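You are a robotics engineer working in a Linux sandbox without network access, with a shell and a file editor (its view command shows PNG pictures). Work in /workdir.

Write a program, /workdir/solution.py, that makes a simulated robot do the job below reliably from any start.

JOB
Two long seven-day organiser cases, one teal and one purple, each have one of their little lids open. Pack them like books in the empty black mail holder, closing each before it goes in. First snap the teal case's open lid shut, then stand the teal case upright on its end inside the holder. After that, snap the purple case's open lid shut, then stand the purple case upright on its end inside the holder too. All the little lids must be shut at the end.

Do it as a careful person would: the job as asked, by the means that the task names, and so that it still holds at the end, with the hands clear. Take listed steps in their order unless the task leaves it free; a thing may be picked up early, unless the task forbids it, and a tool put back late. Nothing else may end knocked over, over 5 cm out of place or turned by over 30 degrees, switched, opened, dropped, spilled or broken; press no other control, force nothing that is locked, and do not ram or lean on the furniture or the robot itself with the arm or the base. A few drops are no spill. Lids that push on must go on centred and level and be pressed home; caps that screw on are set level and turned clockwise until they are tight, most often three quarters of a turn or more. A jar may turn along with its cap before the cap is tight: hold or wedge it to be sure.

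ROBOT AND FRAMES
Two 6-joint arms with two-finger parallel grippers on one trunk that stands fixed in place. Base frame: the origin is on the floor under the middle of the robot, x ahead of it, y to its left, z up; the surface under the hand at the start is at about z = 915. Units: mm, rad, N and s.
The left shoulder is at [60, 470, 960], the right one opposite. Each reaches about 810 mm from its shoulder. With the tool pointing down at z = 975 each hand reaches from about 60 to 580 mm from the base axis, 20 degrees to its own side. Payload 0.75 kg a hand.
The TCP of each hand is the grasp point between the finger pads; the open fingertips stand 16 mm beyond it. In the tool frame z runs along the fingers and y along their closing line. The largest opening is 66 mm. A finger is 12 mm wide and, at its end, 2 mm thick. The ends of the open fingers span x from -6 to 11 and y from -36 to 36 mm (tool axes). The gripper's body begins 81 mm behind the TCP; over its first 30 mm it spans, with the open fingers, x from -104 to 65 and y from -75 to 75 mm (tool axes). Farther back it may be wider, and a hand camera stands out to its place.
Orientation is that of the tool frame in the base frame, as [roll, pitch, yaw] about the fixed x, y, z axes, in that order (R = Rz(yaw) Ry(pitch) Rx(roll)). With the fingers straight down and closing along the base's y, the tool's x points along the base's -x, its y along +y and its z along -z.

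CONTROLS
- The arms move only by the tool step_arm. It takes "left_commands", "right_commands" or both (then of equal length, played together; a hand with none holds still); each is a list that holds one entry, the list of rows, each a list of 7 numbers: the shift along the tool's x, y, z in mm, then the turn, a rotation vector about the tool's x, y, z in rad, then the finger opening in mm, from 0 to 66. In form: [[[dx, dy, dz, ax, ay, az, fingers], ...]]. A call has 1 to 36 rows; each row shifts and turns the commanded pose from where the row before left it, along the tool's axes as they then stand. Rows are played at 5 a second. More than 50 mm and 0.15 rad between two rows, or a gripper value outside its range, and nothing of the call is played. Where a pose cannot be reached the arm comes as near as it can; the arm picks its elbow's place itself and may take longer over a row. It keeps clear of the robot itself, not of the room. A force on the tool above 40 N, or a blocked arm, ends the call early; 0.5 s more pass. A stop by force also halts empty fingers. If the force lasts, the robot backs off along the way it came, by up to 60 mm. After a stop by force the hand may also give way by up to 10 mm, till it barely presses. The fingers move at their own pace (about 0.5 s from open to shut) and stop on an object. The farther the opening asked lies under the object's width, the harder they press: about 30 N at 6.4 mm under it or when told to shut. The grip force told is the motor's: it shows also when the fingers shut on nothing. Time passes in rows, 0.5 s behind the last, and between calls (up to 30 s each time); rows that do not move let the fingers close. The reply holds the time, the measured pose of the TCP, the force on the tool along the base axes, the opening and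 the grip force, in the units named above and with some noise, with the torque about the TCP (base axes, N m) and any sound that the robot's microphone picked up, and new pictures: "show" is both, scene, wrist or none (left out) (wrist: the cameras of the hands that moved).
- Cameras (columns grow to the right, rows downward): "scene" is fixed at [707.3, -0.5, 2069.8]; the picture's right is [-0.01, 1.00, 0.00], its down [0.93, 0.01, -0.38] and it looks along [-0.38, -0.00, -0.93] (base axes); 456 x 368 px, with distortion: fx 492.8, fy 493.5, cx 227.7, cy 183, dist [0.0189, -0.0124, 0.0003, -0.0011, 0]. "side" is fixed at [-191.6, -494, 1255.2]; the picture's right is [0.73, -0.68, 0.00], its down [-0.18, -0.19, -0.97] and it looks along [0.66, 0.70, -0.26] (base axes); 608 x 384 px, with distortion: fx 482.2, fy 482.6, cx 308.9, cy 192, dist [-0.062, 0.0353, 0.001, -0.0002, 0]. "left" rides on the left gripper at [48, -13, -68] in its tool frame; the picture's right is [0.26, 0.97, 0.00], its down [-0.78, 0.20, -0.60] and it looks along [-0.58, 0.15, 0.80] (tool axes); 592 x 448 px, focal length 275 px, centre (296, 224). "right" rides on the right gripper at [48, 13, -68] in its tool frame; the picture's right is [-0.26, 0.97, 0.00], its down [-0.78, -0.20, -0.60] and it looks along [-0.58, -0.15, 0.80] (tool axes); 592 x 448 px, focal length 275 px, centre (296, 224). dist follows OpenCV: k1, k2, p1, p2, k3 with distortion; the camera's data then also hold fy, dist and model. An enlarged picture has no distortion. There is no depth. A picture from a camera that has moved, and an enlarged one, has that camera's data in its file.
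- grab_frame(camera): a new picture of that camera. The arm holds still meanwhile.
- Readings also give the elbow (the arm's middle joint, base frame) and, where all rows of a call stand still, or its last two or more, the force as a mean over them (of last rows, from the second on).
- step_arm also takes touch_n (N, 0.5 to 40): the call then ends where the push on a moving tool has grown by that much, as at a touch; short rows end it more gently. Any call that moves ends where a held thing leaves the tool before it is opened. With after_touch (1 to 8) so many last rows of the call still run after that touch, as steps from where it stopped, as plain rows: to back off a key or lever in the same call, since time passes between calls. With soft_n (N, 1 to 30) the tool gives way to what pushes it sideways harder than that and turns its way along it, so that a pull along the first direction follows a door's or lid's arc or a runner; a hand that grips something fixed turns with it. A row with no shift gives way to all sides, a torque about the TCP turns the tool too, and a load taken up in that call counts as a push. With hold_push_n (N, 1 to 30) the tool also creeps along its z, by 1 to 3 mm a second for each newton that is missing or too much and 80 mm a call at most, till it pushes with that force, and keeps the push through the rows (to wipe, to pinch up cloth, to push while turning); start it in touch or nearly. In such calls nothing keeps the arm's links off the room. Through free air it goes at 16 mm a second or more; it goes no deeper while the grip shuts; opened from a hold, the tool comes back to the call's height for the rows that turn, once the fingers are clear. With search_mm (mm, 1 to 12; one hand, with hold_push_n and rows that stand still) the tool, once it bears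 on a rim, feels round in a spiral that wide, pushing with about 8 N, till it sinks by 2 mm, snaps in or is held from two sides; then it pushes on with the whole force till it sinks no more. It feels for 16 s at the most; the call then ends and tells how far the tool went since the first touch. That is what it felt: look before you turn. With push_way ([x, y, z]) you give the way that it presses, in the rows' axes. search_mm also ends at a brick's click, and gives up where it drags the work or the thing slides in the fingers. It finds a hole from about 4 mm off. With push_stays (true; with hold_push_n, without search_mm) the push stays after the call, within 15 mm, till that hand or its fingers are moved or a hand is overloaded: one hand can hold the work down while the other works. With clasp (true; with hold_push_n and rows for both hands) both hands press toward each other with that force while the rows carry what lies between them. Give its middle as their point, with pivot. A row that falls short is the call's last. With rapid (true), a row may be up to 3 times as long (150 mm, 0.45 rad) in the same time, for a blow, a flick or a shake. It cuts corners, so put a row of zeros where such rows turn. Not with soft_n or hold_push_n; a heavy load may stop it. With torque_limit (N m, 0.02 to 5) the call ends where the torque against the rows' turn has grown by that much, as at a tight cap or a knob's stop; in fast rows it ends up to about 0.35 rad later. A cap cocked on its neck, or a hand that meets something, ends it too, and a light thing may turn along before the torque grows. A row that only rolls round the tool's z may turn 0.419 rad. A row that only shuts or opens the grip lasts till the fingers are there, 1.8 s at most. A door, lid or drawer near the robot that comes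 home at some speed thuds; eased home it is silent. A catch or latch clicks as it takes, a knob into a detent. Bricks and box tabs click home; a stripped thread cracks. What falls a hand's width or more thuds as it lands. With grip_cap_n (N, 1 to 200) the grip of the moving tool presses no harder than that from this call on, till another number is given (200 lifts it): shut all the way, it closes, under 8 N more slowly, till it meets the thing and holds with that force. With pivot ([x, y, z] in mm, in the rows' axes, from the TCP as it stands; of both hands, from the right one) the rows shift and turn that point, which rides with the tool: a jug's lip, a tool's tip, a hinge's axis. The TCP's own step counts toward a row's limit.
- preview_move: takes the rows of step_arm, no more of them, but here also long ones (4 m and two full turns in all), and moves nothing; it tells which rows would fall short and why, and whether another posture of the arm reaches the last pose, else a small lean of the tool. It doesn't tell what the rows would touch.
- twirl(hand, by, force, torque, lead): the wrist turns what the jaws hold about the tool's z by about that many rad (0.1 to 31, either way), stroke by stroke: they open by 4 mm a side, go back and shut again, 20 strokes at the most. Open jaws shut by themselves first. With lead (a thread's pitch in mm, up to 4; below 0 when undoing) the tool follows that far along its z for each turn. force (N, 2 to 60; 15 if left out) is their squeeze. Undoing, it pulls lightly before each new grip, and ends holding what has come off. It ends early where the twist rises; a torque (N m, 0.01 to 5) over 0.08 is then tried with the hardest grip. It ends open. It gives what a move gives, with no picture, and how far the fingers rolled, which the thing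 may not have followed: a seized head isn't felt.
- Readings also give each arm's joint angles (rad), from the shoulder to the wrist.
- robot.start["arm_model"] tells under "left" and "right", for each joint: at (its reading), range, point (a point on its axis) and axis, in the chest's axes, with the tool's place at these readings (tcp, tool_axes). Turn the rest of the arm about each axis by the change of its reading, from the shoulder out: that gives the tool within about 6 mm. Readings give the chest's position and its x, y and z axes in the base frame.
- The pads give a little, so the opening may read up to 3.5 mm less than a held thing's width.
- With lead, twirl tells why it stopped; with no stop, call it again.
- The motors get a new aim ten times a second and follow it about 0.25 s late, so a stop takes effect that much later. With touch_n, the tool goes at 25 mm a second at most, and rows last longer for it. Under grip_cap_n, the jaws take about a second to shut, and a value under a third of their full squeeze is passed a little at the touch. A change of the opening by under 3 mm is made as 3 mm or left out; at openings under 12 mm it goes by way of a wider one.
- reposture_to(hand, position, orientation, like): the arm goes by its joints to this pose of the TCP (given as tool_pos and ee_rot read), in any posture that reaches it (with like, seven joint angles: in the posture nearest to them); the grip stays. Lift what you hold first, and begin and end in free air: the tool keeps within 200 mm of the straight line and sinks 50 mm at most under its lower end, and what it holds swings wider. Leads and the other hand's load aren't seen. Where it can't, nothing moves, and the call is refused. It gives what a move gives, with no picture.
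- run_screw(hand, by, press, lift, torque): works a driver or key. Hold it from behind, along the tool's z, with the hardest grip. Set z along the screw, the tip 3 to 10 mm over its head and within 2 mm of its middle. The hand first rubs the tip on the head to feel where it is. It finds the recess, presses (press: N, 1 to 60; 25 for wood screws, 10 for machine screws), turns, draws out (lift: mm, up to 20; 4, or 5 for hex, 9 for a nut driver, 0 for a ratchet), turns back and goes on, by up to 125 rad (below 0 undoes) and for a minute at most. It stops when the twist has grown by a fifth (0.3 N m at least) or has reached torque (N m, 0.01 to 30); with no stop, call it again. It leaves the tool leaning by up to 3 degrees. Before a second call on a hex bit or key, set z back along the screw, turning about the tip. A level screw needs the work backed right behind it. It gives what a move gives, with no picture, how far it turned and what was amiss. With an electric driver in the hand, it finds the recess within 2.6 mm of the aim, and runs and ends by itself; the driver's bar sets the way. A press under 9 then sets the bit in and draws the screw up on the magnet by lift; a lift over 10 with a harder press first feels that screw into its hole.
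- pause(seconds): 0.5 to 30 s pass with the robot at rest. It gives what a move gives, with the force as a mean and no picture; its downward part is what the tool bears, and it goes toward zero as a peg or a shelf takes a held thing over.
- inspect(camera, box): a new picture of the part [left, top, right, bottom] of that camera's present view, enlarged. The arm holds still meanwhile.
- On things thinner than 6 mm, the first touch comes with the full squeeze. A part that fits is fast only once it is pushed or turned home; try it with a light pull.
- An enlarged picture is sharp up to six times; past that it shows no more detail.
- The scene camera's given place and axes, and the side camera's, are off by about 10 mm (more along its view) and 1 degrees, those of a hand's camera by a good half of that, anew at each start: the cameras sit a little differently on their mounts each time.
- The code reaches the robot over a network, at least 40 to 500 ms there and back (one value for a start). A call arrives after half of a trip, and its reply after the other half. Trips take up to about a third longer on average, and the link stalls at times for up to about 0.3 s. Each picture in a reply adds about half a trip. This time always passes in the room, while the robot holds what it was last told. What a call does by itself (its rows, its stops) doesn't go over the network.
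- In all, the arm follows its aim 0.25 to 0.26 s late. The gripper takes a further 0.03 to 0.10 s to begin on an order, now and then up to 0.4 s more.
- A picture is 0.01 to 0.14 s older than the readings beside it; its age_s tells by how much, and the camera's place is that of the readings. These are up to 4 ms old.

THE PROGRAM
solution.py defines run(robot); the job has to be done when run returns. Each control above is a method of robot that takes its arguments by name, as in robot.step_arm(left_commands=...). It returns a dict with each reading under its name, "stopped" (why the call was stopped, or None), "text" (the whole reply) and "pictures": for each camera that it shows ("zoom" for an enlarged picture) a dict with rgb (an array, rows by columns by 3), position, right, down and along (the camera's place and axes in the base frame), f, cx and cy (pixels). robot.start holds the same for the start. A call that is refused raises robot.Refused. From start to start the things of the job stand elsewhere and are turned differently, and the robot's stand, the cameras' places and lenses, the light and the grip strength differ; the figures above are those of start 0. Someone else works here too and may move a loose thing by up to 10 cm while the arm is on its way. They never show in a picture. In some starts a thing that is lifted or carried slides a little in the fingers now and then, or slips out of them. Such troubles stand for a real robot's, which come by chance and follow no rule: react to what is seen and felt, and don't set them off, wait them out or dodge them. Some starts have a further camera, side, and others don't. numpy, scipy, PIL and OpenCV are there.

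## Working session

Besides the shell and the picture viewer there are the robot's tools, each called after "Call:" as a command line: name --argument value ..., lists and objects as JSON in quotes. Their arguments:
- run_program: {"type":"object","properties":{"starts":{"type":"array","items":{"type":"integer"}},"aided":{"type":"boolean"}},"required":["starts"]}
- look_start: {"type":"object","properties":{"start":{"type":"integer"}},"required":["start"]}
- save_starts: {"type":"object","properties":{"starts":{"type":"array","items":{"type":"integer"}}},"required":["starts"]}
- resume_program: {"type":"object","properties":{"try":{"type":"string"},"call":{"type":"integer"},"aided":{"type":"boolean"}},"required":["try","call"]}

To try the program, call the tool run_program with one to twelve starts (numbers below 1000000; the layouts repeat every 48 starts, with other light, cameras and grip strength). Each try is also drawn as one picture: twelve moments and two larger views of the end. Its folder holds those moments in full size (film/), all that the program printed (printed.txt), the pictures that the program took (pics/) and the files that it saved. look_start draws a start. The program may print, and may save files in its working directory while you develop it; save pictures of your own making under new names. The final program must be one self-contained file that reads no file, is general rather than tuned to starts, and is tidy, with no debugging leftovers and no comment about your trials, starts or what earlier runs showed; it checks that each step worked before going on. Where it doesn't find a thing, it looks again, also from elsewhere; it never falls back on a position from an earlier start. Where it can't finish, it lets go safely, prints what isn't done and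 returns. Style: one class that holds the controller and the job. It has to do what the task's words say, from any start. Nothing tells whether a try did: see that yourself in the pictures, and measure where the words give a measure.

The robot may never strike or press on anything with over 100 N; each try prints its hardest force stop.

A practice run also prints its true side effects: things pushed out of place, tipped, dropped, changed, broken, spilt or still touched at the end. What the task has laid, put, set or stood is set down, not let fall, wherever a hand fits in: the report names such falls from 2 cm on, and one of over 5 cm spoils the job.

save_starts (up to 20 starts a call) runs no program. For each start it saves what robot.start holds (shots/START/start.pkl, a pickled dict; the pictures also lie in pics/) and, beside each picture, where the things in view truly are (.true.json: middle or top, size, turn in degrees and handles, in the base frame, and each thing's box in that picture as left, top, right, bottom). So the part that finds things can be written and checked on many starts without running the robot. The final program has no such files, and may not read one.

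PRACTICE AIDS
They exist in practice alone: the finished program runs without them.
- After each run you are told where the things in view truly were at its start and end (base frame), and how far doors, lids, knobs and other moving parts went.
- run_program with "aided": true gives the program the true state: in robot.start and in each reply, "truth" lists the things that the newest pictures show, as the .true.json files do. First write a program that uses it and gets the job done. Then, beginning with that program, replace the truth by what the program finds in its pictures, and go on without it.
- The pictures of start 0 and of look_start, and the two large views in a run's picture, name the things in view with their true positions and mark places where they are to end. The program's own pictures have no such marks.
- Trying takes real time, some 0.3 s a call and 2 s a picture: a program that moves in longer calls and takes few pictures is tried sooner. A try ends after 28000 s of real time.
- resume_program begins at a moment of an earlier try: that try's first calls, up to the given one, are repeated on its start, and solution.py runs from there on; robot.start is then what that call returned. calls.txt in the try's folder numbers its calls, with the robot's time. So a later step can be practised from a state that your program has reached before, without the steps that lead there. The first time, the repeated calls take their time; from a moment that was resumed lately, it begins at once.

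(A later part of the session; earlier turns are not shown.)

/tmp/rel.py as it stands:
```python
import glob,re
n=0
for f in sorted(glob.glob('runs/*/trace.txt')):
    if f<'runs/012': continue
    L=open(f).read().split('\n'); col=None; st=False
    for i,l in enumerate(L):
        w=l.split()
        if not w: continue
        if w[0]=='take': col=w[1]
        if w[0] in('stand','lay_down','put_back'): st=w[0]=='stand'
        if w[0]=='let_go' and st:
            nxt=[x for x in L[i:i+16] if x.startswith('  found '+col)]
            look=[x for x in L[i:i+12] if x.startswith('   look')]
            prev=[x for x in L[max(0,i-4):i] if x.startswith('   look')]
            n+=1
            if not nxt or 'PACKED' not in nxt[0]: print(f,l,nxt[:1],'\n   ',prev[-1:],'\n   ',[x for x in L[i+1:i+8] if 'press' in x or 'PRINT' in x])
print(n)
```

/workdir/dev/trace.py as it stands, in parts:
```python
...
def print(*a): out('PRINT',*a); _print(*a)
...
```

```bash
cd /workdir; cat dev/faults.py; cat src/mk.sh; cat /tmp/lean.py; cat /tmp/rel2.py; grep -n "def is_packed" -A22 src/geometry.py; grep -n "def is_inside" -A12 src/geometry.py
```

```text
KEYS={0: [385, -34, 400, -130, 375, 120], 1: [508, 95, 555, -46, 392, 138], 2: [440, 215, 445, 120, 251, 279], 3: [523, -74, 376, -225, 375, 15], 4: [402, 31, 450, -80, 425, 170], 5: [421, 168, 517, 111, 286, 244], 7: [514, -34, 501, -118, 475, 120], 8: [304, 178, 380, 67, 216, 244], 9: [455, -62, 378, -166, 375, 70], 10: [342, 148, 414, 48, 251, 209], 11: [400, 274, 395, 69, 216, 244], 12: [359, 226, 414, 120, 216, 244], 13: [400, -20, 463, -122, 375, 120], 14: [475, -108, 366, -224, 375, 20], 15: [358, -48, 320, -172, 325, 70], 16: [312, 216, 410, 156, 216, 315], 17: [371, 216, 465, 132, 286, 315], 18: [381, -156, 381, -273, 375, -30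], 19: [332, 201, 390, 84, 216, 244], 20: [392, -104, 409, -220, 375, 20], 21: [464, -115, 374, -198, 375, 20], 22: [373, -134, 435, -213, 375, 20], 23: [402, 216, 426, 88, 286, 244], 24: [528, 165, 485, -34, 322, 138], 25: [518, -96, 439, -213, 375, 20], 26: [403, 233, 452, 127, 286, 315], 27: [511, -77, 468, -212, 375, 20], 28: [375, 189, 410, 85, 216, 244], 29: [314, -210, 350, -280, 325, -31], 32: [370, -165, 400, -230, 375, 20], 33: [357, 190, 482, 74, 286, 244], 34: [473, -45, 500, -130, 475, 120], 35: [339, -242, 506, -268, 425, -30], 36: [322, -158, 358, -275, 325, -30], 38: [435, -97, 397, -215, 375, 20], 39: [497, 53, 516, -92, 322, 67], 40: [315, 266, 443, 218, 216, 315], 41: [357, -155, 332, -285, 325, -30], 43: [485, -102, 548, -195, 475, 20], 44: [325, -84, 380, -189, 325, 70], 45: [347, 142, 410, 85, 216, 244], 47: [373, -142, 375, -279, 325, -30], 6: [495, -127, 434, -239, 375, 20], 30: [366, -28, 400, -130, 375, 120], 31: [450, -125, 309, -263, 325, -30], 37: [404, 32, 400, -130, 375, 120]}
FAULTS={36: 'side1', 43: 'side1', 47: 'side1', 13: 'drop', 14: 'lean', 21: 'case', 20: 'holder', 18: 'side3'}

def fault_of(s):
    if not hasattr(s,'fault'):
        P=[true_pose(s.robot.start.get('truth') or [],c) for c in('teal','purple','holder')]
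        x=np.concatenate([T[:2,3] if T is not None else [np.nan]*2 for T in P]); k=min(KEYS,key=lambda k: np.nansum(np.abs(x-KEYS[k]))); s.fault=FAULTS.get(k,''); out('FAULT',k,s.fault)
    return s.fault
def once(s,name):
    if fault_of(s)==name: s.fault='done'; out('INJECT',name,s.robot.n); return True
_shut=Packer.shut_lid
def shut_lid(s,c):
    way=1 if once(s,'side1') else -1 if once(s,'side3') else 0
    if not way: return _shut(s,c)
    K=s.where(c); arm=s.arms[1]; G,_,risk=grasp_choices(arm.side,0,(0,),(68,)); R=shift(z=45)@K@pose(turn(0,-way*62*DEG))
    r=risk+pick_table(arm,K[None],G,s.world(c))[0]+np.where(leeway(joints_for(arm,R@G))>0.05,0,99); G=G[r.argmin()]
    s.reach(arm,K@G@shift(z=-55)); s.look(arm); s.move(arm,s.where(c)@G@shift(z=-34),1.5); s.move(arm,s.where(c)@G,step=6); s.grip(arm,0)
    s.move(arm,shift(z=60)@s.hand(arm),6); s.move(arm,R@G,6); s.move(arm,shift(z=-12)@R@G,4); s.grip(arm,WIDE_OPEN); s.move(arm,s.hand(arm)@shift(z=-45),8); s.move(arm,shift(z=70)@s.hand(arm),8); arm.trail.clear(); s.unsure=True
Packer.shut_lid=shut_lid
_sh=Packer.still_holds
def still_holds(s,load):
    s.parts=getattr(s,'parts',0)+1
    if s.parts==2 and once(s,'drop'):
        arm=s.held.arm; s.grip(arm,WIDE_OPEN); s.grip(arm,0)
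    r=_sh(s,load)
    if not r: out('   HALT #%d'%s.robot.n)
    return r
Packer.still_holds=still_holds
_lg=Packer.let_go
def let_go(s,*a,**k):
    if is_inside(s.from_holder(s.held.colour)) and once(s,'lean'):
        arm=s.held.arm; H=s.where('holder'); K=s.from_holder(s.held.colour); P=H@shift(K[0,3],0,20)
        s.move(arm,shift(z=8)@P@pose(turn(1,-np.sign(K[0,3])*24*DEG))@inv(P)@s.hand(arm),4,8)
    return _lg(s,*a,**k)
Packer.let_go=let_go
_reach=Packer.reach
def reach(s,arm,T):
    if not s.held and s.clicks and once(s,'case'):
        K=s.where('teal'); D=shift(35,-25)@K@pose(turn(2,20*DEG))@inv(K); s.belief.pose['teal']=D@K; T=D@T
    if s.held and once(s,'holder'):
        s.corner=s.where('holder'); D=shift(-45,-25); s.belief.pose['holder']=D@s.corner; T=D@T
    return _reach(s,arm,T)
Packer.reach=reach
#!/bin/bash
# mk.sh [trace]
cd /workdir; cat src/geometry.py src/vision.py src/planning.py src/job.py > solution.py
for x in "$@"; do cat dev/$x.py >> solution.py; done
python -c "compile(open('solution.py').read(),'s','exec')"
import sys,pickle
B=sys.argv[1:]; sys.argv=['x',B[0]]; __name__='y'
exec(open('/workdir/dev/inh.py').read())
__name__='__main__'
def state(run,n):
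    f=f'/tmp/state_{run}_{n}.pkl'
    if not os.path.exists(f):
        p=replay(run,n,quiet=True); d={k:v for k,v in vars(p).items() if k!='robot'}; pickle.dump(d,open(f,'wb'))
    p=Packer.__new__(Packer); vars(p).update(pickle.load(open(f,'rb'))); p.robot=Record(n=n,truth={}); return p
def shots_at(p,n,hand=None):
    shots=[]
    for m,kw,r in log[n-len(p.cameras):n]:
        view=make_view(r['pictures']['zoom']); shots.append((view,[kw['camera'],inv(p.cameras[kw['camera']].T)@view.T]))
    p.update([r for m,kw,r in log[:n] if m=='step_arm'][-1])
    m,kw,r=log[n-len(p.cameras)-1]
    if m=='grab_frame':
        arm=p.arms[kw['camera']=='right']; shots.append((make_view(r['pictures'][arm.side]),[p.reading(arm),arm.side,arm.side+' lens']))
    return shots
def ktxt(K): return f'{apply(K,(0,0,13)).round()} x{(10*K[:3,0]).round(1)} z{(10*K[:3,2]).round(1)}'
def counts(b,S): return ','.join('%d/%d'%tuple(agreement(x,relation(b,x)[0])) for x in S)
import glob,re,pickle,numpy as np,sys
from scipy.spatial.transform import Rotation as Ro
np.set_printoptions(suppress=True,linewidth=200,precision=1)
rows=[]
for f in sorted(glob.glob('runs/*/trace.txt')):
    if f<'runs/'+sys.argv[1]: continue
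    L=open(f).read().split('\n'); st=False; log=None
    for i,l in enumerate(L):
        w=l.split()
        if not w: continue
        if w[0] in('stand','lay_down','put_back'): st=w[0]=='stand'
        if w[0]=='let_go' and st:
            log=log or pickle.load(open(f.replace('trace.txt','log.pkl'),'rb'))[1]; n=int(w[1][1:])
            side='left' if 'left_commands' in log[n][1] else 'right'
            P=lambda k: np.array([x for x in log[:k+1] if x[0]=='step_arm'][-1][2][side+'_tool_pos'])
            R=Ro.from_euler('xyz',log[n][2][side+'_ee_rot']).as_matrix(); lat=R[:,1]; fw=np.cross(lat,(0,0,1)); fw*=np.sign(fw@R[:,2]); B=np.array([lat,fw,(0,0,1)])
            k=n
            while log[k][0]!='step_arm' or log[k][2][side+'_width']<60: k+=1
            m=k+1
            while log[m][0]!='step_arm': m+=1
            rows.append(np.r_[B@(P(k-1)-P(n-1)),B@(P(k)-P(k-1)),B@(P(m)-P(k))]); 
            if len(sys.argv)>2 or f[5:17] in('020_start374','021_start391'): print(f[5:17],n,side[0],rows[-1].reshape(3,3).round(1).tolist())
rows=np.array(rows); print(len(rows)); print('mean',rows.mean(0)); print('std',rows.std(0)); print('p5',np.percentile(rows,5,0)); print('p95',np.percentile(rows,95,0))
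186:def is_packed(K):
187-    """Whether a case at K, in the holder's frame, stands upright on the pocket's floor."""
188-    return is_inside(K) and abs(K[2, 0]) > np.cos(12 * DEG) and K[2, 3] < FLOOR + CASE_END + 20
189-
190-
191-# The workplace, in the frame of the holder where it is first seen, at the counter's corner.
192-COUNTER_FROM, COUNTER_TO = (-112, -700), (378, 33)
193-WORK_AREA = (-130, -330, 0), (330, 40, 40)
194-KEEP_OUT = [box((378, -700, -400), (900, 280, 900)),     # the fridge
195-            box((-25, -900, 425), (400, -330, 900)),     # the wall cabinet
196-            box((0, -700, 0), (380, -340, 150)),         # tubes and bottles
197-            box((235, -450, 0), (380, -235, 190))]       # tall jars
198-ROBOT_STAND = [box((-400, -700, 700), (210, 700, 865)), box((-190, -40, 860), (-110, 40, 2000))]
199-UNSEEN = [box((-900, -900, 700), (300, -600, 2000)), box((-900, 720, 700), (300, 900, 2000)),
200-          box((-900, -900, 700), (-300, 900, 2000))]     # beside and behind the robot
201-
202-
203-def on_counter(P, margins=(0, 0, 0, 0)):
204-    """Whether points (x, y) of the workplace lie over the counter, so far inside its edges."""
205-    return (P > np.add(COUNTER_FROM, margins[:2])).all(-1) & (P < np.subtract(COUNTER_TO, margins[2:])).all(-1)
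206-
207-
208-# ---------------------------------------------------------------- the arms
180:def is_inside(K):
181-    """Whether the foot of a case at K, in the holder's frame, is in the pocket."""
182-    foot = min(apply(K, [(-CASE_END, 0, 13), (CASE_END, 0, 13)]), key=lambda end: end[2])
183-    return abs(foot[0]) < HOLDER_END and abs(foot[1]) < HOLDER_SIDE and foot[2] < RIM
184-
185-
186-def is_packed(K):
187-    """Whether a case at K, in the holder's frame, stands upright on the pocket's floor."""
188-    return is_inside(K) and abs(K[2, 0]) > np.cos(12 * DEG) and K[2, 3] < FLOOR + CASE_END + 20
189-
190-
191-# The workplace, in the frame of the holder where it is first seen, at the counter's corner.
192-COUNTER_FROM, COUNTER_TO = (-112, -700), (378, 33)
```

```bash
cd /workdir; export OMP_NUM_THREADS=1 OPENBLAS_NUM_THREADS=1; timeout 500 python -W ignore /tmp/rel2.py 020 all; python /tmp/rel.py | tail -12; cat dev/trace.py | head -80
```

```text
020_start360 260 r [[1.2, -1.5, -13.8], [-0.0, -0.2, -7.5], [-0.8, -48.6, 1.3]]
020_start360 356 r [[1.1, -1.3, -13.0], [-1.0, -0.0, -4.4], [0.8, -47.2, -1.3]]
020_start371 96 r [[0.0, -0.5, -17.2], [-0.3, 0.8, -7.6], [3.1, -50.0, 3.8]]
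020_start371 196 r [[-2.7, -0.2, -14.1], [0.0, 0.4, -6.9], [2.8, -47.7, -1.6]]
020_start372 98 r [[0.1, 2.0, -14.9], [0.5, -1.0, -1.3], [-3.2, -35.9, 32.9]]
020_start372 197 r [[0.8, -0.2, -12.5], [-0.6, -0.7, -6.4], [-2.6, -42.4, 25.4]]
020_start373 123 r [[-0.3, -1.3, -11.4], [0.4, 0.7, -8.1], [-1.5, -48.0, -10.4]]
020_start373 211 r [[-0.6, -1.4, -15.0], [1.6, 1.0, -8.8], [1.3, -49.5, 1.4]]
020_start374 114 r [[0.2, 0.8, -13.9], [0.7, 0.0, -11.3], [-0.9, -47.3, 19.3]]
020_start374 182 r [[-1.2, 0.3, -14.3], [-0.5, 0.1, -3.5], [1.6, -43.6, 23.3]]
020_start374 273 r [[-1.2, 0.2, -13.8], [1.3, 0.7, -7.9], [-0.4, -49.3, 0.7]]
020_start376 187 l [[-0.5, -0.9, -15.6], [-0.4, -0.4, -0.2], [0.9, -14.4, 47.6]]
020_start377 100 r [[1.0, -0.6, -14.9], [0.4, 0.3, 0.2], [2.7, -39.2, 39.1]]
020_start377 189 r [[-0.3, 0.1, -13.5], [0.2, 0.2, -7.5], [-1.2, -49.1, 0.7]]
020_start379 108 r [[1.6, -2.6, -19.3], [-0.1, -0.2, -0.4], [2.5, -50.2, 18.6]]
020_start379 202 r [[-2.8, -1.6, -13.5], [1.3, -0.6, -4.1], [1.7, -47.7, -3.6]]
020_start380 109 r [[-0.2, -0.6, -15.5], [0.0, 0.3, -2.2], [0.2, -49.5, -4.4]]
020_start380 212 r [[-1.3, -0.6, -15.3], [0.5, -0.1, -3.3], [-0.6, -47.5, 8.5]]
020_start381 111 r [[1.0, -0.6, -14.7], [0.4, -0.4, -8.7], [-2.9, -46.0, 24.2]]
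020_start381 524 l [[0.3, -2.0, -14.5], [-0.4, -0.1, -0.2], [2.3, -15.7, 49.7]]
020_start383 107 r [[2.3, -0.7, -14.2], [-1.7, 0.6, -6.1], [2.2, -49.2, 0.4]]
020_start383 204 r [[1.2, -1.8, -10.8], [0.3, 0.6, -7.0], [0.6, -49.8, 0.9]]
021_start384 99 r [[-0.1, -0.9, -14.5], [-0.0, -0.4, -3.1], [-0.4, -48.1, -7.6]]
021_start384 194 r [[-0.1, -1.4, -13.8], [0.4, 0.2, -5.3], [-1.5, -47.8, -6.1]]
021_start385 169 r [[1.2, 0.1, -14.6], [0.2, 0.2, -6.3], [-0.5, -50.5, 7.1]]
021_start385 286 r [[-1.3, -0.2, -14.6], [0.1, 0.0, 0.2], [-0.0, -44.2, 19.7]]
021_start386 176 r [[-1.7, -1.5, -13.3], [0.6, -0.1, -7.5], [-2.1, -47.1, 12.2]]
021_start386 409 l [[-0.6, 0.5, -15.4], [0.0, 0.1, -0.6], [2.3, -21.9, 47.7]]
021_start388 119 r [[0.4, -1.2, -16.5], [0.3, -0.8, -3.6], [-1.3, -47.9, 9.1]]
021_start388 217 r [[-0.4, -1.7, -12.7], [0.2, -0.1, 0.4], [-1.7, -48.1, -16.7]]
021_start391 201 r [[2.6, -3.4, -14.8], [1.7, 0.9, -6.9], [-1.6, -50.6, 3.7]]
021_start391 302 r [[1.0, -4.7, -16.5], [2.2, 0.5, -4.3], [-0.5, -50.6, 4.4]]
021_start401 158 l [[0.6, -1.1, -15.2], [1.0, -1.1, -0.3], [-5.1, -17.6, 45.7]]
021_start401 501 l [[-0.2, 0.5, -13.9], [-0.2, -0.3, -0.9], [6.0, -21.2, 46.1]]
021_start405 102 r [[-0.1, -2.3, -12.0], [0.7, 1.8, -6.8], [0.2, -43.0, -24.8]]
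021_start405 205 r [[-0.5, -0.5, -13.9], [-0.6, -0.1, -2.9], [1.1, -48.7, -2.7]]
021_start408 226 r [[-1.4, -0.9, -13.4], [1.3, -0.9, -5.1], [-1.0, -48.1, 13.2]]
021_start408 323 r [[-1.5, -1.9, -13.9], [-0.4, 0.2, -6.5], [1.2, -48.9, -0.3]]
021_start415 137 r [[0.6, -1.8, -12.8], [-0.2, -0.4, -5.7], [-0.4, -46.4, 12.0]]
021_start415 244 r [[0.5, 0.0, -14.4], [0.6, -1.1, -3.9], [-3.7, -43.0, 24.6]]
021_start424 272 l [[-0.4, -1.3, -14.2], [0.0, 0.0, 0.1], [-0.6, -15.8, 47.0]]
021_start424 442 r [[-0.6, 0.5, -15.5], [-0.6, -0.4, -5.1], [3.8, -47.6, 11.1]]
42
mean [ -0.1  -0.9 -14.3   0.2   0.   -4.5   0.1 -43.   12.4]
std [ 1.1  1.2  1.5  0.7  0.6  3.1  2.2 10.8 18.9]
p5 [ -1.7  -2.6 -16.5  -0.6  -1.   -8.7  -3.2 -50.5 -10.3]
p95 [  1.6   0.5 -12.    1.6   0.9   0.2   3.  -15.9  47.6]
    ['   look #229 s0.8 t:18/35,35/66,183/300 p:106/114,311/335,0/0 h:75/134,133/138,11/23 skew(6 15 -11|-2.6 0.5 1.6) slip(-2 -2 1|-6.9 -0.3 -0.6) w45.8 et(6 5 -0|-0.6 -1.0 1.7) ep(6 2 -0|-0.9 -0.2 -0.3) eh(6 4 0|0.2 0.1 0.1)'] 
    ['   press 2 #230 (-0 1 -14|0.7 0.2 0.3) [0.2, 0.5, 7.4]', '   press 9 #251 (0 0 0|0.1 -0.1 0.0) [0.1, -0.4, 14.5]']
runs/016_start302/trace.txt let_go  #104 t=171 ['  found teal #118 True (397 8 1032|66.6 108.2 -85.9) {}  92/98,116/131  eh(6 -6 0|0.1 -0.0 -0.0) ep(5 -8 -0|-1.0 -0.1 -0.2) et(5 -6 1|-1.6 1.0 -1.2)'] 
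    ['   look #103 h:133/173,129/136,24/42 t:52/57,72/105,168/213 p:161/176,283/306,0/0 skew(2 4 -2|-0.8 0.8 -2.8) slip(1 1 0|-0.2 0.4 0.2) w49.3 eh(4 -5 0|0.1 0.0 0.2) et(3 -4 1|-0.6 0.7 -1.1) ep(4 -6 -0|-0.9 -0.1 -0.0)'] 
    ['   press 2 #105 (2 1 -7|1.1 -0.1 -0.0) [4.4, 3.3, 7.7]', '   press 2 #106 (1 -1 -0|-0.2 0.6 -0.3) [8.1, 6.5, 10.1]']
runs/020_start374/trace.txt let_go  #114 t=190 ['  found teal #129 True (445 6 1041|86.4 73.3 -67.9) {}  116/123,128/148 '] 
    ['   look #114 h:118/145,156/173,33/72 t:11/21,84/113,120/156 p:137/179,226/252,0/0 skew(-2 12 -7|-1.3 -0.8 -3.4) slip(-1 -1 0|-0.4 -0.2 0.2) w49.2'] 
    ['   press 2 #115 (-1 0 -14|0.4 -0.5 0.1) [5.0, 2.1, 7.3]', '   press 2 #116 (0 0 0|-0.1 0.2 -0.3) [2.5, 1.6, 9.3]']
runs/021_start391/trace.txt let_go  #302 t=501 ['  found purple #316 True (455 112 1038|96.9 67.2 -85.9) {}  106/154,131/203 '] 
    ['   look #302 h:63/145,115/145,0/0 t:18/21,39/45,12/13 p:47/50,16/33,75/92 skew(0 1 1|-1.2 1.0 -4.5) slip(1 1 -3|-7.6 -2.0 0.1) w46.6'] 
    ['   press 2 #303 (-0 -0 -15|0.6 -0.6 -0.1) [17.1, 17.9, -0.5]', '   press 2 #304 (-2 -4 -0|1.6 -0.5 -0.3) [13.9, 14.5, 6.3]']
165


# ======== dev only: tracing
import pickle,time,functools,traceback,os
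np.set_printoptions(suppress=True,linewidth=200,precision=1)
DAYS=['sunday','monday','tuesday','wednesday','thursday','friday','saturday']
def true_case(T,name):
    A,B=[],[]
    for t in T:
        w=t['name'].split()
        if w[-1]=='lid' and w[-2] in DAYS and (w[0]=='spare')==(name=='purple'):
            F=lid_frame(DAYS.index(w[-2]),np.radians(t['now']))
            A+=[F[:3,3],apply(F,(0,-49.3,6.5)),F[:3,3]+(100,0,0)]; p=np.array(t['pivot'])
            B+=[p,t['handles'][0],p-100*np.array(t['axis'])]
    if not A: return None
    A,B=np.array(A),np.array(B,float); R=Rotation.align_vectors(B-B.mean(0),A-A.mean(0))[0].as_matrix()
    return pose(R,B.mean(0)-R@A.mean(0))
def true_pose(T,name):
    if name!='holder': return true_case(T,name)
    for t in T:
        if t['name']=='mail holder': return pose(turn(2,np.radians(t['yaw'])),(*t.get('centre',t.get('top'))[:2],915))
def f6(d): return '('+' '.join(f'{x:.0f}' for x in d[:3])+'|'+' '.join(f'{x:.1f}' for x in np.degrees(d[3:]))+')'
class Rec:
    def __init__(s,robot): s.r=robot; s.start=robot.start; s.Refused=robot.Refused; s.log=[]; s.truth={}; s.n=0; s.times={}
    def __getattr__(s,name):
        def call(**kw):
            t0=time.time(); r=getattr(s.r,name)(**kw); k=name+':'+kw.get('camera',''); c=s.times.setdefault(k,[0,0]); c[0]+=1; c[1]+=time.time()-t0; s.n+=1; s.log.append((name,kw,r))
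            if name=='step_arm': s.truth={}
            for n in('holder',)+COLOURS:
                T=true_pose(r.get('truth') or [],n)
                if T is not None: s.truth[n]=T
            ex=[k for k in r if 'heard' in k or 'reach' in k or 'fell' in k]
            if ex or r.get('stopped'): out('     !',s.n,ex,r.get('stopped'))
            return r
        return call
LINES=[]
def out(*a): LINES.append(' '.join(map(str,a)))
def traced(name,post=None,pre=None):
    f=getattr(Packer,name)
    def g(self,*a,**k):
        if pre: pre(self,*a,**k)
        r=f(self,*a,**k)
        if post: post(self,r,*a,**k)
        return r
    setattr(Packer,name,g)
def errs(self):
    tr=self.robot.truth; txt=''
    for n in self.found:
        if n in tr: txt+=f" e{n[0]}{f6(twist(tr[n],self.where(n)))}"
    return txt
def after_look(self,r,arm=None,wide=True):
    txt=f"   look #{self.robot.n}"
    for n,S in r.items(): txt+=f" {n[0]}:"+','.join('%d/%d'%tuple(agreement(s,relation(self.belief,s)[0])) for s in S)
    if arm: txt+=' skew'+f6(twist(np.eye(4),arm.skew))
    if self.held: txt+=' slip'+f6(twist(np.eye(4),self.belief.pose[self.held.colour]))+f' w{self.width(arm or self.held.arm)}'
    out(txt+errs(self))
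    if DRAW: DRAW(self,r)
DRAW=None
traced('look',after_look)
def _found(s,r,n,sh):
    S=s.sights(sh,n) if sh and r is not False else []
    out(f'  found {n} #{s.robot.n}',r,f6(twist(np.eye(4),s.where(n))),s.lids[n] and {i:round(a/DEG) for i,a in s.lids[n].items()},'PACKED'*(n in s.packed),','.join('%d/%d'%tuple(agreement(x,relation(s.belief,x)[0])) for x in S),errs(s))
traced('find_case',_found); traced('find_holder',lambda s,r,sh: _found(s,r,'holder',sh))
traced('calibrate',lambda s,r,a,x: out(f'   lens #{s.robot.n}',twist(a.lens,s.belief.pose[a.side+' lens'])[:3],[int(100*share_seen(s.belief,[f])) for f in a.fingers]))
traced('realign',lambda s,r,*a: r and out('   REALIGNED #%d'%s.robot.n))
traced('was_mistaken',lambda s,r,S: r and out('   MISTAKEN #%d'%s.robot.n,f6(twist(np.eye(4),s.where(S[0].name))),s.lids[S[0].name]))
_zz=zigzag
def zigzag(arm,poses): out('   ZIGZAG'); return _zz(arm,poses)
traced('has_slid',lambda s,r,*a: r and out('   SLID #%d'%s.robot.n))
traced('move',lambda s,r,a,T,*x,**k: size_of(twist(s.hand(a),T))>4 and out(f'   move #{s.robot.n} miss',f6(twist(T,s.hand(a)))))
def _pp(s,a,f,o=None): s._z=s.hand(a)
traced('press',lambda s,r,a,f,o=None: out(f'   press {f} #{s.robot.n}',f6(twist(s._z,s.hand(a))),s.now[a.side+'_ft_force']),_pp)
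for _n in('survey','seek','drag','shut_lid','take','lay_down','put_back','turn_up','stand','let_go','back_off','park'):
    if hasattr(Packer,_n) and _n!='park': traced(_n,pre=lambda s,*a,_n=_n,**k: out(f"{_n} {a[0] if a and isinstance(a[0],str) else ''} #{s.robot.n} t={s.now['clock']:.0f}"))
def traced_plan(name,show):
    f=globals()[name]
    def g(*a,**k):
        t=time.time(); p=f(*a,**k); out(f'  {name} {time.time()-t:.0f}s',show(p,*a)); return p
    globals()[name]=g
def h3(K,H): K=inv(H)@K; return f"({K[0,3]:.0f},{K[1,3]:.0f},{np.degrees(np.arctan2(K[1,0],K[0,0])):.0f})"
```

```bash
cd /workdir; export OMP_NUM_THREADS=1 OPENBLAS_NUM_THREADS=1; sed -n 95,190p src/geometry.py; python /tmp/rel.py | grep -A2 "^runs" | cut -c1-250 | grep "^runs"
```

```text
        B = inv(T).astype(np.float32)
        d = np.abs(B[:3, :3] @ flat + B[:3, 3:]) - half.astype(np.float32)[:, None]
        depth = np.minimum(np.maximum(np.maximum(d[0], d[1]), d[2]), 0)
        d = np.square(np.maximum(d, 0))
        best = np.minimum(best, np.sqrt(d[0] + d[1] + d[2]) + depth)
    return (best.reshape(P.shape[:-1]) - radius).min(-1)


# ---------------------------------------------------------------- the things of the job

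CASE_END, LID_PITCH, LIDS = 119.0, 34.0, 7
AJAR = 4.5 * DEG     # a lid that rests on its catch
CASE_SECTION = np.array([(22, 0), (22, 28), (-25, 39), (-30, 39), (-30, 26), (-22, 0)], float)
CASE_POINTS = np.array([(x, y, z) for x in np.linspace(-CASE_END, CASE_END, 17) for y, z in CASE_SECTION])
HOLDER_END, HOLDER_SIDE, WALL, RIM, PLATE, FLOOR = 100.0, 40.0, 3.0, 110.0, 250.0, 4.0


def title(name):
    return "the holder" if name == "holder" else f"the {name} case"


def resting_on(a, b):
    """A case's pose when it lies on the counter on corners a and b of its section."""
    y, z = CASE_SECTION[b] - CASE_SECTION[a]
    R = turn(0, -np.arctan2(z, y))
    return pose(R, (0, 0, -(CASE_POINTS @ R[2]).min()))


RESTS = np.array([resting_on(a, (a + 1) % 6) for a in (5, 0, 1, 4)])     # lids, tabs, underside or hinges on top


def face_up(T):
    """Which of the ways to rest comes nearest to a case's pose."""
    return int((RESTS[:, 2, :3] @ T[2, :3]).argmax())


def height_of(T):
    """How far a case's lowest point is above the counter."""
    return apply(T, CASE_POINTS)[..., 2].min(-1) - COUNTER_Z


def rest_of(T):
    """What is left of a pose on the counter without its place and heading."""
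    return pose(turn(2, -np.arctan2(T[1, 0], T[0, 0])) @ T[:3, :3], (0, 0, T[2, 3] - COUNTER_Z))


def lid_frame(i, angle=0.0):
    """Origin on the hinge of lid i; the lid extends along -y."""
    return pose(turn(0, -angle), (LID_PITCH * (i - 3), 22, 27))


def case_boxes(lids):
    """The body, then each lid and its tab; lids maps the open lids to their angles."""
    boxes = [box((-CASE_END, -22, 0), (CASE_END, 22, 26))]
    for i in range(LIDS):
        F = lid_frame(i, lids.get(i, 0.0))
        boxes += [box((-16.4, -52, -1), (16.4, 0, 1), F), box((-7, -51.8, 1), (7, -46.8, 12), F)]
    return boxes


def tab_boxes(lids):
    """What stands out above a case: its tabs and its open lids."""
    return [box((-17, -52, -1), (17, 0, 12), lid_frame(i, lids[i])) if i in lids else case_boxes({})[2 + 2 * i]
            for i in range(LIDS)]


def case_solid(T, lids=()):
    """A case's rough shape, as an obstacle."""
    boxes = [box((-CASE_END, -30, 0), (CASE_END, 22, 28)), box((-109, -30, 28), (109, -25, 39))]
    return moved(T, boxes + [tab_boxes(lids)[i] for i in lids])


def holder_solid(T=np.eye(4)):
    """The pocket, taken as filled, and the back plate."""
    x, y = HOLDER_END, HOLDER_SIDE
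    return [box((-x, -y, 0), (x, y - WALL, RIM), T), box((-x, y - WALL, 0), (x, y, PLATE), T)]


def holder_walls(T, thick=WALL):
    x, y = HOLDER_END - WALL, HOLDER_SIDE - WALL
    return [box((-x - thick, -y - thick, 0), (x + thick, -y, RIM), T),
            box((-x - thick, -y, 0), (-x, y, RIM), T), box((x, -y, 0), (x + thick, y, RIM), T),
            box((-HOLDER_END, y, 0), (HOLDER_END, y + thick, PLATE), T)]


def is_inside(K):
    """Whether the foot of a case at K, in the holder's frame, is in the pocket."""
    foot = min(apply(K, [(-CASE_END, 0, 13), (CASE_END, 0, 13)]), key=lambda end: end[2])
    return abs(foot[0]) < HOLDER_END and abs(foot[1]) < HOLDER_SIDE and foot[2] < RIM


def is_packed(K):
    """Whether a case at K, in the holder's frame, stands upright on the pocket's floor."""
    return is_inside(K) and abs(K[2, 0]) > np.cos(12 * DEG) and K[2, 3] < FLOOR + CASE_END + 20


runs/012_start100/trace.txt let_go  #93 t=149 [] 
runs/012_start100/trace.txt let_go  #193 t=293 [] 
runs/012_start101/trace.txt let_go  #137 t=237 [] 
runs/012_start101/trace.txt let_go  #332 t=551 [] 
runs/012_start103/trace.txt let_go  #126 t=179 [] 
runs/012_start108/trace.txt let_go  #200 t=291 [] 
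runs/012_start112/trace.txt let_go  #131 t=202 [] 
runs/012_start113/trace.txt let_go  #144 t=255 [] 
runs/012_start115/trace.txt let_go  #126 t=186 [] 
runs/012_start115/trace.txt let_go  #262 t=382 [] 
runs/012_start136/trace.txt let_go  #171 t=253 [] 
runs/012_start99/trace.txt let_go  #229 t=367 [] 
runs/016_start302/trace.txt let_go  #104 t=171 ['  found teal #118 True (397 8 1032|66.6 108.2 -85.9) {}  92/98,116/131  eh(6 -6 0|0.1 -0.0 -0.0) ep(5 -8 -0|-1.0 -0.1 -0.2) et(5 -6 1|-1.6 1.0 -1.2)'] 
runs/020_start374/trace.txt let_go  #114 t=190 ['  found teal #129 True (445 6 1041|86.4 73.3 -67.9) {}  116/123,128/148 '] 
runs/021_start391/trace.txt let_go  #302 t=501 ['  found purple #316 True (455 112 1038|96.9 67.2 -85.9) {}  106/154,131/203 '] 
```

```bash
cd /workdir; for r in 016_start302 020_start374 021_start391; do echo == $r; grep -E "plan_standing|found holder|placings|way" runs/$r/trace.txt | cut -c1-220 | head -12; done; sed -n 80,140p dev/trace.py
```

```text
== 016_start302
  found holder #4 None (386 16 915|-0.0 0.1 -0.3) {}  208/290,245/255  et(12 -4 0|0.5 0.3 0.2) ep(11 -5 -0|-0.7 -0.1 -0.1) eh(11 -4 0|-0.0 0.1 -0.3)
  found holder #11 None (386 15 915|0.1 -0.1 -0.1) {}  145/213,156/165  et(12 -5 -0|0.4 0.0 0.2) ep(11 -6 -0|-0.7 -0.1 -0.0) eh(11 -5 -0|0.1 -0.1 -0.1)
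  plan_standing 2s right risk 0.9 pick 0.3 face 0 from (101,-136,15) grasp [-36.9  -4.   23.4] z[ 0.3  0.  -1. ] x[1.  0.  0.3] slot [-31.   19.5] facing 90 tilt 0
  plan_standing 2s right risk 0.7 pick 0.1 face 0 from (16,-6,149) grasp [-70.6  -4.   23. ] z[ 0.5  0.  -0.9] x[0.9 0.  0.5] slot [-31.   19.5] facing 90 tilt 0
  plan_standing 3s right risk 6.2 pick 4.9 face 1 from (16,-6,149) grasp [-104.9   -2.9   17. ] z[-0.3  1.  -0. ] x[ 1.   0.3 -0. ] slot [-81.5   4. ] facing -180 tilt -0
  plan_standing 4s left risk 93.8 pick 89.5 face 2 from (16,-6,149) grasp [-70.9   0.    0.6] z[-0.3  0.   1. ] x[1.  0.  0.3] slot [-81.7 -11.8] facing -160 tilt -0
  plan_standing 4s none
  plan_standing 2s right risk 0.7 pick 0.2 face 0 from (-10,-245,169) grasp [65. -4. 24.] z[ 0.  0. -1.] x[1. 0. 0.] slot [54.  19.5] facing 90 tilt 0
== 020_start374
  found holder #4 None (388 16 915|0.1 0.1 -0.8) {}  158/181,248/256 
  found holder #12 None (389 15 915|0.2 0.1 -0.6) {}  140/180,172/176 
  plan_standing 2s right risk 0.8 pick 0.4 face 0 from (75,-146,7) grasp [-31.1  -4.   24.9] z[ 0.3  0.  -1. ] x[-1.   0.  -0.3] slot [62.  19.5] facing 90 tilt 0
  plan_standing 2s right risk 0.6 pick 0.0 face 0 from (57,-7,79) grasp [-36.6  -4.   23. ] z[ 0.5  0.  -0.9] x[0.9 0.  0.5] slot [-31.   19.5] facing 90 tilt 0
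  plan_standing 3s right risk 214.9 pick 213.6 face 1 from (57,-7,79) grasp [-99.  -2.  17.] z[ 0.  1. -0.] x[-1.  0.  0.] slot [38.5  4. ] facing -180 tilt -0
  plan_standing 5s left risk 37.0 pick 32.8 face 2 from (57,-7,79) grasp [-36.9   0.    0.6] z[-0.3  0.   1. ] x[1.  0.  0.3] slot [-80.9 -14. ] facing -150 tilt 15
  plan_standing 5s none
  plan_standing 2s right risk 0.7 pick 0.2 face 0 from (19,-241,-20) grasp [-65.  -4.  24.] z[ 0.  0. -1.] x[-1.  0.  0.] slot [62.  19.5] facing 90 tilt 0
== 021_start391
  found holder #4 None (478 125 916|-0.2 0.0 0.2) {}  100/153,119/124 
  found holder #10 None (479 124 915|-0.0 -0.0 -0.2) {}  97/155,235/246 
  plan_standing 11s right risk 4.2 pick 0.7 face 0 from (39,-156,8) grasp [-2.6 -4.  23. ] z[ 0.5  0.  -0.9] x[0.9 0.  0.5] goal (-40,-140,15)
  plan_standing 2s right risk 2.0 pick 0.1 face 0 from (-38,-139,15) grasp [-99.  -4.  24.] z[ 0.  0. -1.] x[-1.  0.  0.] slot [68.4  6.2] facing 70 tilt 30
  plan_standing 2s right risk 1.5 pick 0.0 face 2 from (-72,-120,5) grasp [-71.   0.   1.] z[0. 0. 1.] x[1. 0. 0.] slot [ 47.6 -20.2] facing -110 tilt 15
  plan_standing 1s right risk 0.8 pick 0.2 face 0 from (25,-246,1) grasp [-105.   -4.   24.] z[ 0.  0. -1.] x[1. 0. 0.] slot [-27.7  15.1] facing 80 tilt 15
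  plan_standing 2s right risk 0.7 pick 0.2 face 0 from (-20,-10,96) grasp [-71.  -4.  24.] z[ 0.  0. -1.] x[1. 0. 0.] slot [-27.7  15.1] facing 80 tilt 0
  plan_standing 4s left risk 7.6 pick 4.6 face 1 from (-20,-10,96) grasp [-104.6   -1.    17. ] z[ 0.5  0.9 -0. ] x[ 0.9 -0.5  0. ] goal (-40,-215,-15)
  plan_standing 6s left risk 583.8 pick 580.8 face 2 from (-20,-10,96) grasp [-70.9   0.    0.6] z[-0.3  0.   1. ] x[1.  0.  0.3] slot [-50.6 -17.7] facing -130 tilt 15
  plan_standing 5s none
  plan_standing 3s right risk 0.8 pick 0.4 face 0 from (-18,-7,92) grasp [-65.  -4.  24.] z[ 0.  0. -1.] x[-1.  0.  0.] slot [-27.7  15.1] facing 80 tilt 0
  plan_standing 4s left risk 7.1 pick 4.2 face 1 from (-18,-7,92) grasp [-104.6   -1.    17. ] z[ 0.5  0.9 -0. ] x[ 0.9 -0.5  0. ] goal (-40,-215,-15)
def h3(K,H): K=inv(H)@K; return f"({K[0,3]:.0f},{K[1,3]:.0f},{np.degrees(np.arctan2(K[1,0],K[0,0])):.0f})"
def show_standing(p,arms,face,K,slots,w):
    if not np.isfinite(p.risk): return 'none'
    t=f"{p.arm.side} risk {p.risk:.1f} pick {pick_table(p.arm,K[None],p.grasp[None],w)[0,0]:.1f} face {face} from {h3(K,w.room)} grasp {p.grasp[:3,3]} z{p.grasp[:3,2]} x{p.grasp[:3,0]}"
    if p.goal is not None: return t+' goal '+h3(p.goal,w.room)
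    P=inv(w.H)@p.path; return t+f" slot {P[-1][:2,3]} facing {np.degrees(np.arctan2(-P[-1][1,2],-P[-1][0,2])):.0f} tilt {np.degrees(np.arcsin(P[0][0,0])):.0f}"+'\n      '+breakdown(p.arm,p.grasp,p.path,w)
def breakdown(arm,G,path,w):
    T=path@G; T=np.concatenate([T,T[-1:]@shift(z=-45)]); q=joints_for(arm,T); m=np.minimum(q-JOINT_MIN,JOINT_MAX-q); i,j=np.unravel_index(m.argmin(),m.shape)
    c=forward(arm.side,q)[1]; L,r=link_balls(c); f,p=finger_balls(64),palm_balls(arm.side); F,P=apply(T,f[:,:3]),apply(T,p[:,:3]); t=f"q{j+1}={q[i,j]:.2f}@{i} m{m[i,j]:.2f}"
    for n,g in dict(fH=gaps(F,f[:,3],w.holder),pH=gaps(P,p[:,3],w.holder),lH=gaps(L,r,w.holder),fS=gaps(F,f[:,3],w.standing),pS=gaps(P,p[:,3],w.standing),lS=gaps(L,r,w.standing),own=gaps_to_own_arm(P[:,:-3],p[:-3,3],c),lF=gaps(L,r,w.fixed+[w.counter]+arm.avoid),pF=gaps(P,p[:,3],w.fixed+[w.counter]+arm.avoid),cW=gaps(apply(path,CASE_POINTS),0,holder_walls(w.H,15)),cS=gaps(apply(path,CASE_POINTS),0,w.standing)).items():
        if g.min()<18: t+=f" {n}={g.min():.0f}@{g.argmin()}"
    return t
_ps=plan_standing; traced_plan('plan_standing',show_standing); _sc=slot_costs
def slot_costs(*a):
    global plan_standing
    keep,plan_standing,t=plan_standing,_ps,time.time()
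    try: c=_sc(*a)
    finally: plan_standing=keep
    out(f'  slots {time.time()-t:.0f}s',np.array(list(c.values()))); return c
traced('stroke',pre=lambda s,c,p: out(f"  stroke 0s {p.arm.side} risk {getattr(p,'risk',0):.1f} z{p.path[0][:3,2]} x{p.path[0][:3,0]} at {p.path[-1][:3,3]}",getattr(p,'way','')))
_print=print
def print(*a): out('PRINT',*a); _print(*a)
def run(robot):
    r=Rec(robot); t=time.time(); p=None
    try: p=Packer(r); p.run()
    except Exception: out(traceback.format_exc()[-1500:]); _print(LINES[-1][-100:])
    finally:
        out(f'end #{r.n} real {time.time()-t:.0f}s',{k:(n,round(x/n,1)) for k,(n,x) in r.times.items()})
        if not os.environ.get('REPLAY'):
            open('trace.txt','w').write('\n'.join(LINES)+'\n'); pickle.dump((robot.start,r.log),open('log.pkl','wb'))
```

```bash
cd /workdir; export OMP_NUM_THREADS=1 OPENBLAS_NUM_THREADS=1; python - <<'E'
import numpy as np
from scipy.spatial.transform import Rotation as R
for r in [(66.6,108.2,-85.9),(86.4,73.3,-67.9),(96.9,67.2,-85.9)]:
    M=R.from_rotvec(np.radians(r)).as_matrix(); up=M[:,0]*np.sign(M[2,0]); print(up.round(2),'lids normal',M[:,2].round(2))
E
for r in 016_start302:104 020_start374:114 021_start391:302; do echo == $r; grep -A9 "let_go  #${r#*:}" runs/${r%:*}/trace.txt | cut -c1-230; done
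```

```text
[ 0.54 -0.33  0.78] lids normal [-0.14 -0.94 -0.3 ]
[-0.04 -0.22  0.97] lids normal [-0.15 -0.96 -0.23]
[ 0.02 -0.23  0.97] lids normal [-0.46 -0.87 -0.19]
== 016_start302:104
let_go  #104 t=171
   press 2 #105 (2 1 -7|1.1 -0.1 -0.0) [4.4, 3.3, 7.7]
   press 2 #106 (1 -1 -0|-0.2 0.6 -0.3) [8.1, 6.5, 10.1]
   move #108 miss (-1 2 -8|-0.7 0.5 0.4)
   lens #111 [-3.5 -2.4 -3.7] [95, 94, 72, 84, 83, 85, 70]
   look #111 h:116/166,148/172,21/104 t:2/98,3/125,6/171 p:251/266,275/304,0/0 skew(4 3 -2|-0.3 1.3 -2.4) eh(4 -5 0|0.1 -0.0 0.1) et(3 21 8|-18.1 -8.8 5.1) ep(4 -6 -0|-0.9 -0.1 -0.1)
survey  #111 t=181
  found teal #118 True (397 8 1032|66.6 108.2 -85.9) {}  92/98,116/131  eh(6 -6 0|0.1 -0.0 -0.0) ep(5 -8 -0|-1.0 -0.1 -0.2) et(5 -6 1|-1.6 1.0 -1.2)
  found purple #118 True (370 -232 915|-0.2 0.0 168.8) {5: 70}  266/299,268/300  eh(5 -6 0|0.1 0.0 -0.0) et(5 -6 1|-1.6 1.0 -1.2) ep(4 -8 -0|-0.7 -0.0 -0.2)
take teal #118 t=198
== 020_start374:114
let_go  #114 t=190
   press 2 #115 (-1 0 -14|0.4 -0.5 0.1) [5.0, 2.1, 7.3]
   press 2 #116 (0 0 0|-0.1 0.2 -0.3) [2.5, 1.6, 9.3]
   move #118 miss (-0 1 -4|-0.3 0.3 0.1)
   look #121 h:129/166,152/180,102/141 t:1/22,0/140,30/114 p:164/214,230/253,0/0 skew(-2 12 -8|-1.1 -0.2 -3.3)
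survey  #121 t=204
  found teal #129 True (445 6 1041|86.4 73.3 -67.9) {}  116/123,128/148 
  found purple #129 True (406 -222 915|0.1 0.0 -19.9) {5: 70}  241/331,226/248 
take teal #129 t=222
  plan_standing 2s right risk 0.6 pick 0.0 face 0 from (57,-7,79) grasp [-36.6  -4.   23. ] z[ 0.5  0.  -0.9] x[0.9 0.  0.5] slot [-31.   19.5] facing 90 tilt 0
== 021_start391:302
let_go  #302 t=501
   press 2 #303 (-0 -0 -15|0.6 -0.6 -0.1) [17.1, 17.9, -0.5]
   press 2 #304 (-2 -4 -0|1.6 -0.5 -0.3) [13.9, 14.5, 6.3]
   look #309 h:70/161,169/193,13/20 t:18/21,9/11,31/33 p:0/69,0/25,36/100 skew(-3 2 1|-1.2 0.0 -4.3)
survey  #309 t=512
  found teal #316 True (527 102 1039|-61.6 74.5 61.2) {} PACKED 18/21,113/116 
  found purple #316 True (455 112 1038|96.9 67.2 -85.9) {}  106/154,131/203 
take purple #316 t=527
  plan_standing 2s right risk 0.7 pick 0.2 face 0 from (-20,-10,96) grasp [-71.  -4.  24.] z[ 0.  0. -1.] x[1. 0. 0.] slot [-27.7  15.1] facing 80 tilt 0
      q3=0.65@0 m0.20
```

```bash
cd /workdir; grep -n "def slack" -A8 src/geometry.py; python - <<'E'
import glob,re,numpy as np
from scipy.spatial.transform import Rotation as R
t=[]
for f in sorted(glob.glob('runs/0[12]*/trace.txt')):
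    if f<'runs/015': continue
    for l in open(f):
        m=re.search(r'found (teal|purple) #\d+ True \(.*?\|(.*?)\).*PACKED',l)
        if m:
            M=R.from_rotvec(np.radians([float(x) for x in m.group(2).split()])).as_matrix(); t.append((np.degrees(np.arccos(abs(M[2,0]))),f[5:17],m.group(1)))
t.sort(); print(len(t),[ (round(a,1),b,c) for a,b,c in t[-12:]]); print(np.percentile([a for a,_,_ in t],[50,90,99]))
E
```

```text
254:def slack(side, q):
255-    """How far each joint's command has to lead it before it turns; the shoulder's friction grows with its load."""
256-    shoulder, _, _, wrist = forward(side, q)[1]
257-    return np.array([1, 5 + 0.02 * np.linalg.norm((wrist - shoulder)[:2]), 5, 1.5, 2.5, 2]) / 1000
258-
259-
260-def leeway(q):
261-    """How far joint angles stay inside their ranges."""
262-    return np.nan_to_num(np.minimum(q - JOINT_MIN, JOINT_MAX - q).min(-1), nan=-1)
224 [(np.float64(1.3), '019_start361', 'teal'), (np.float64(1.3), '016_start325', 'teal'), (np.float64(1.3), '018_start348', 'teal'), (np.float64(1.4), '015_start250', 'teal'), (np.float64(1.4), '021_start424', 'teal'), (np.float64(1.5), '020_start371', 'teal'), (np.float64(1.5), '016_start301', 'teal'), (np.float64(1.6), '021_start424', 'teal'), (np.float64(1.7), '020_start371', 'purple'), (np.float64(2.2), '019_start370', 'teal'), (np.float64(2.3), '016_start301', 'teal'), (np.float64(3.0), '017_start341', 'purple')]
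[0.64723246 1.16183849 2.04602847]
```

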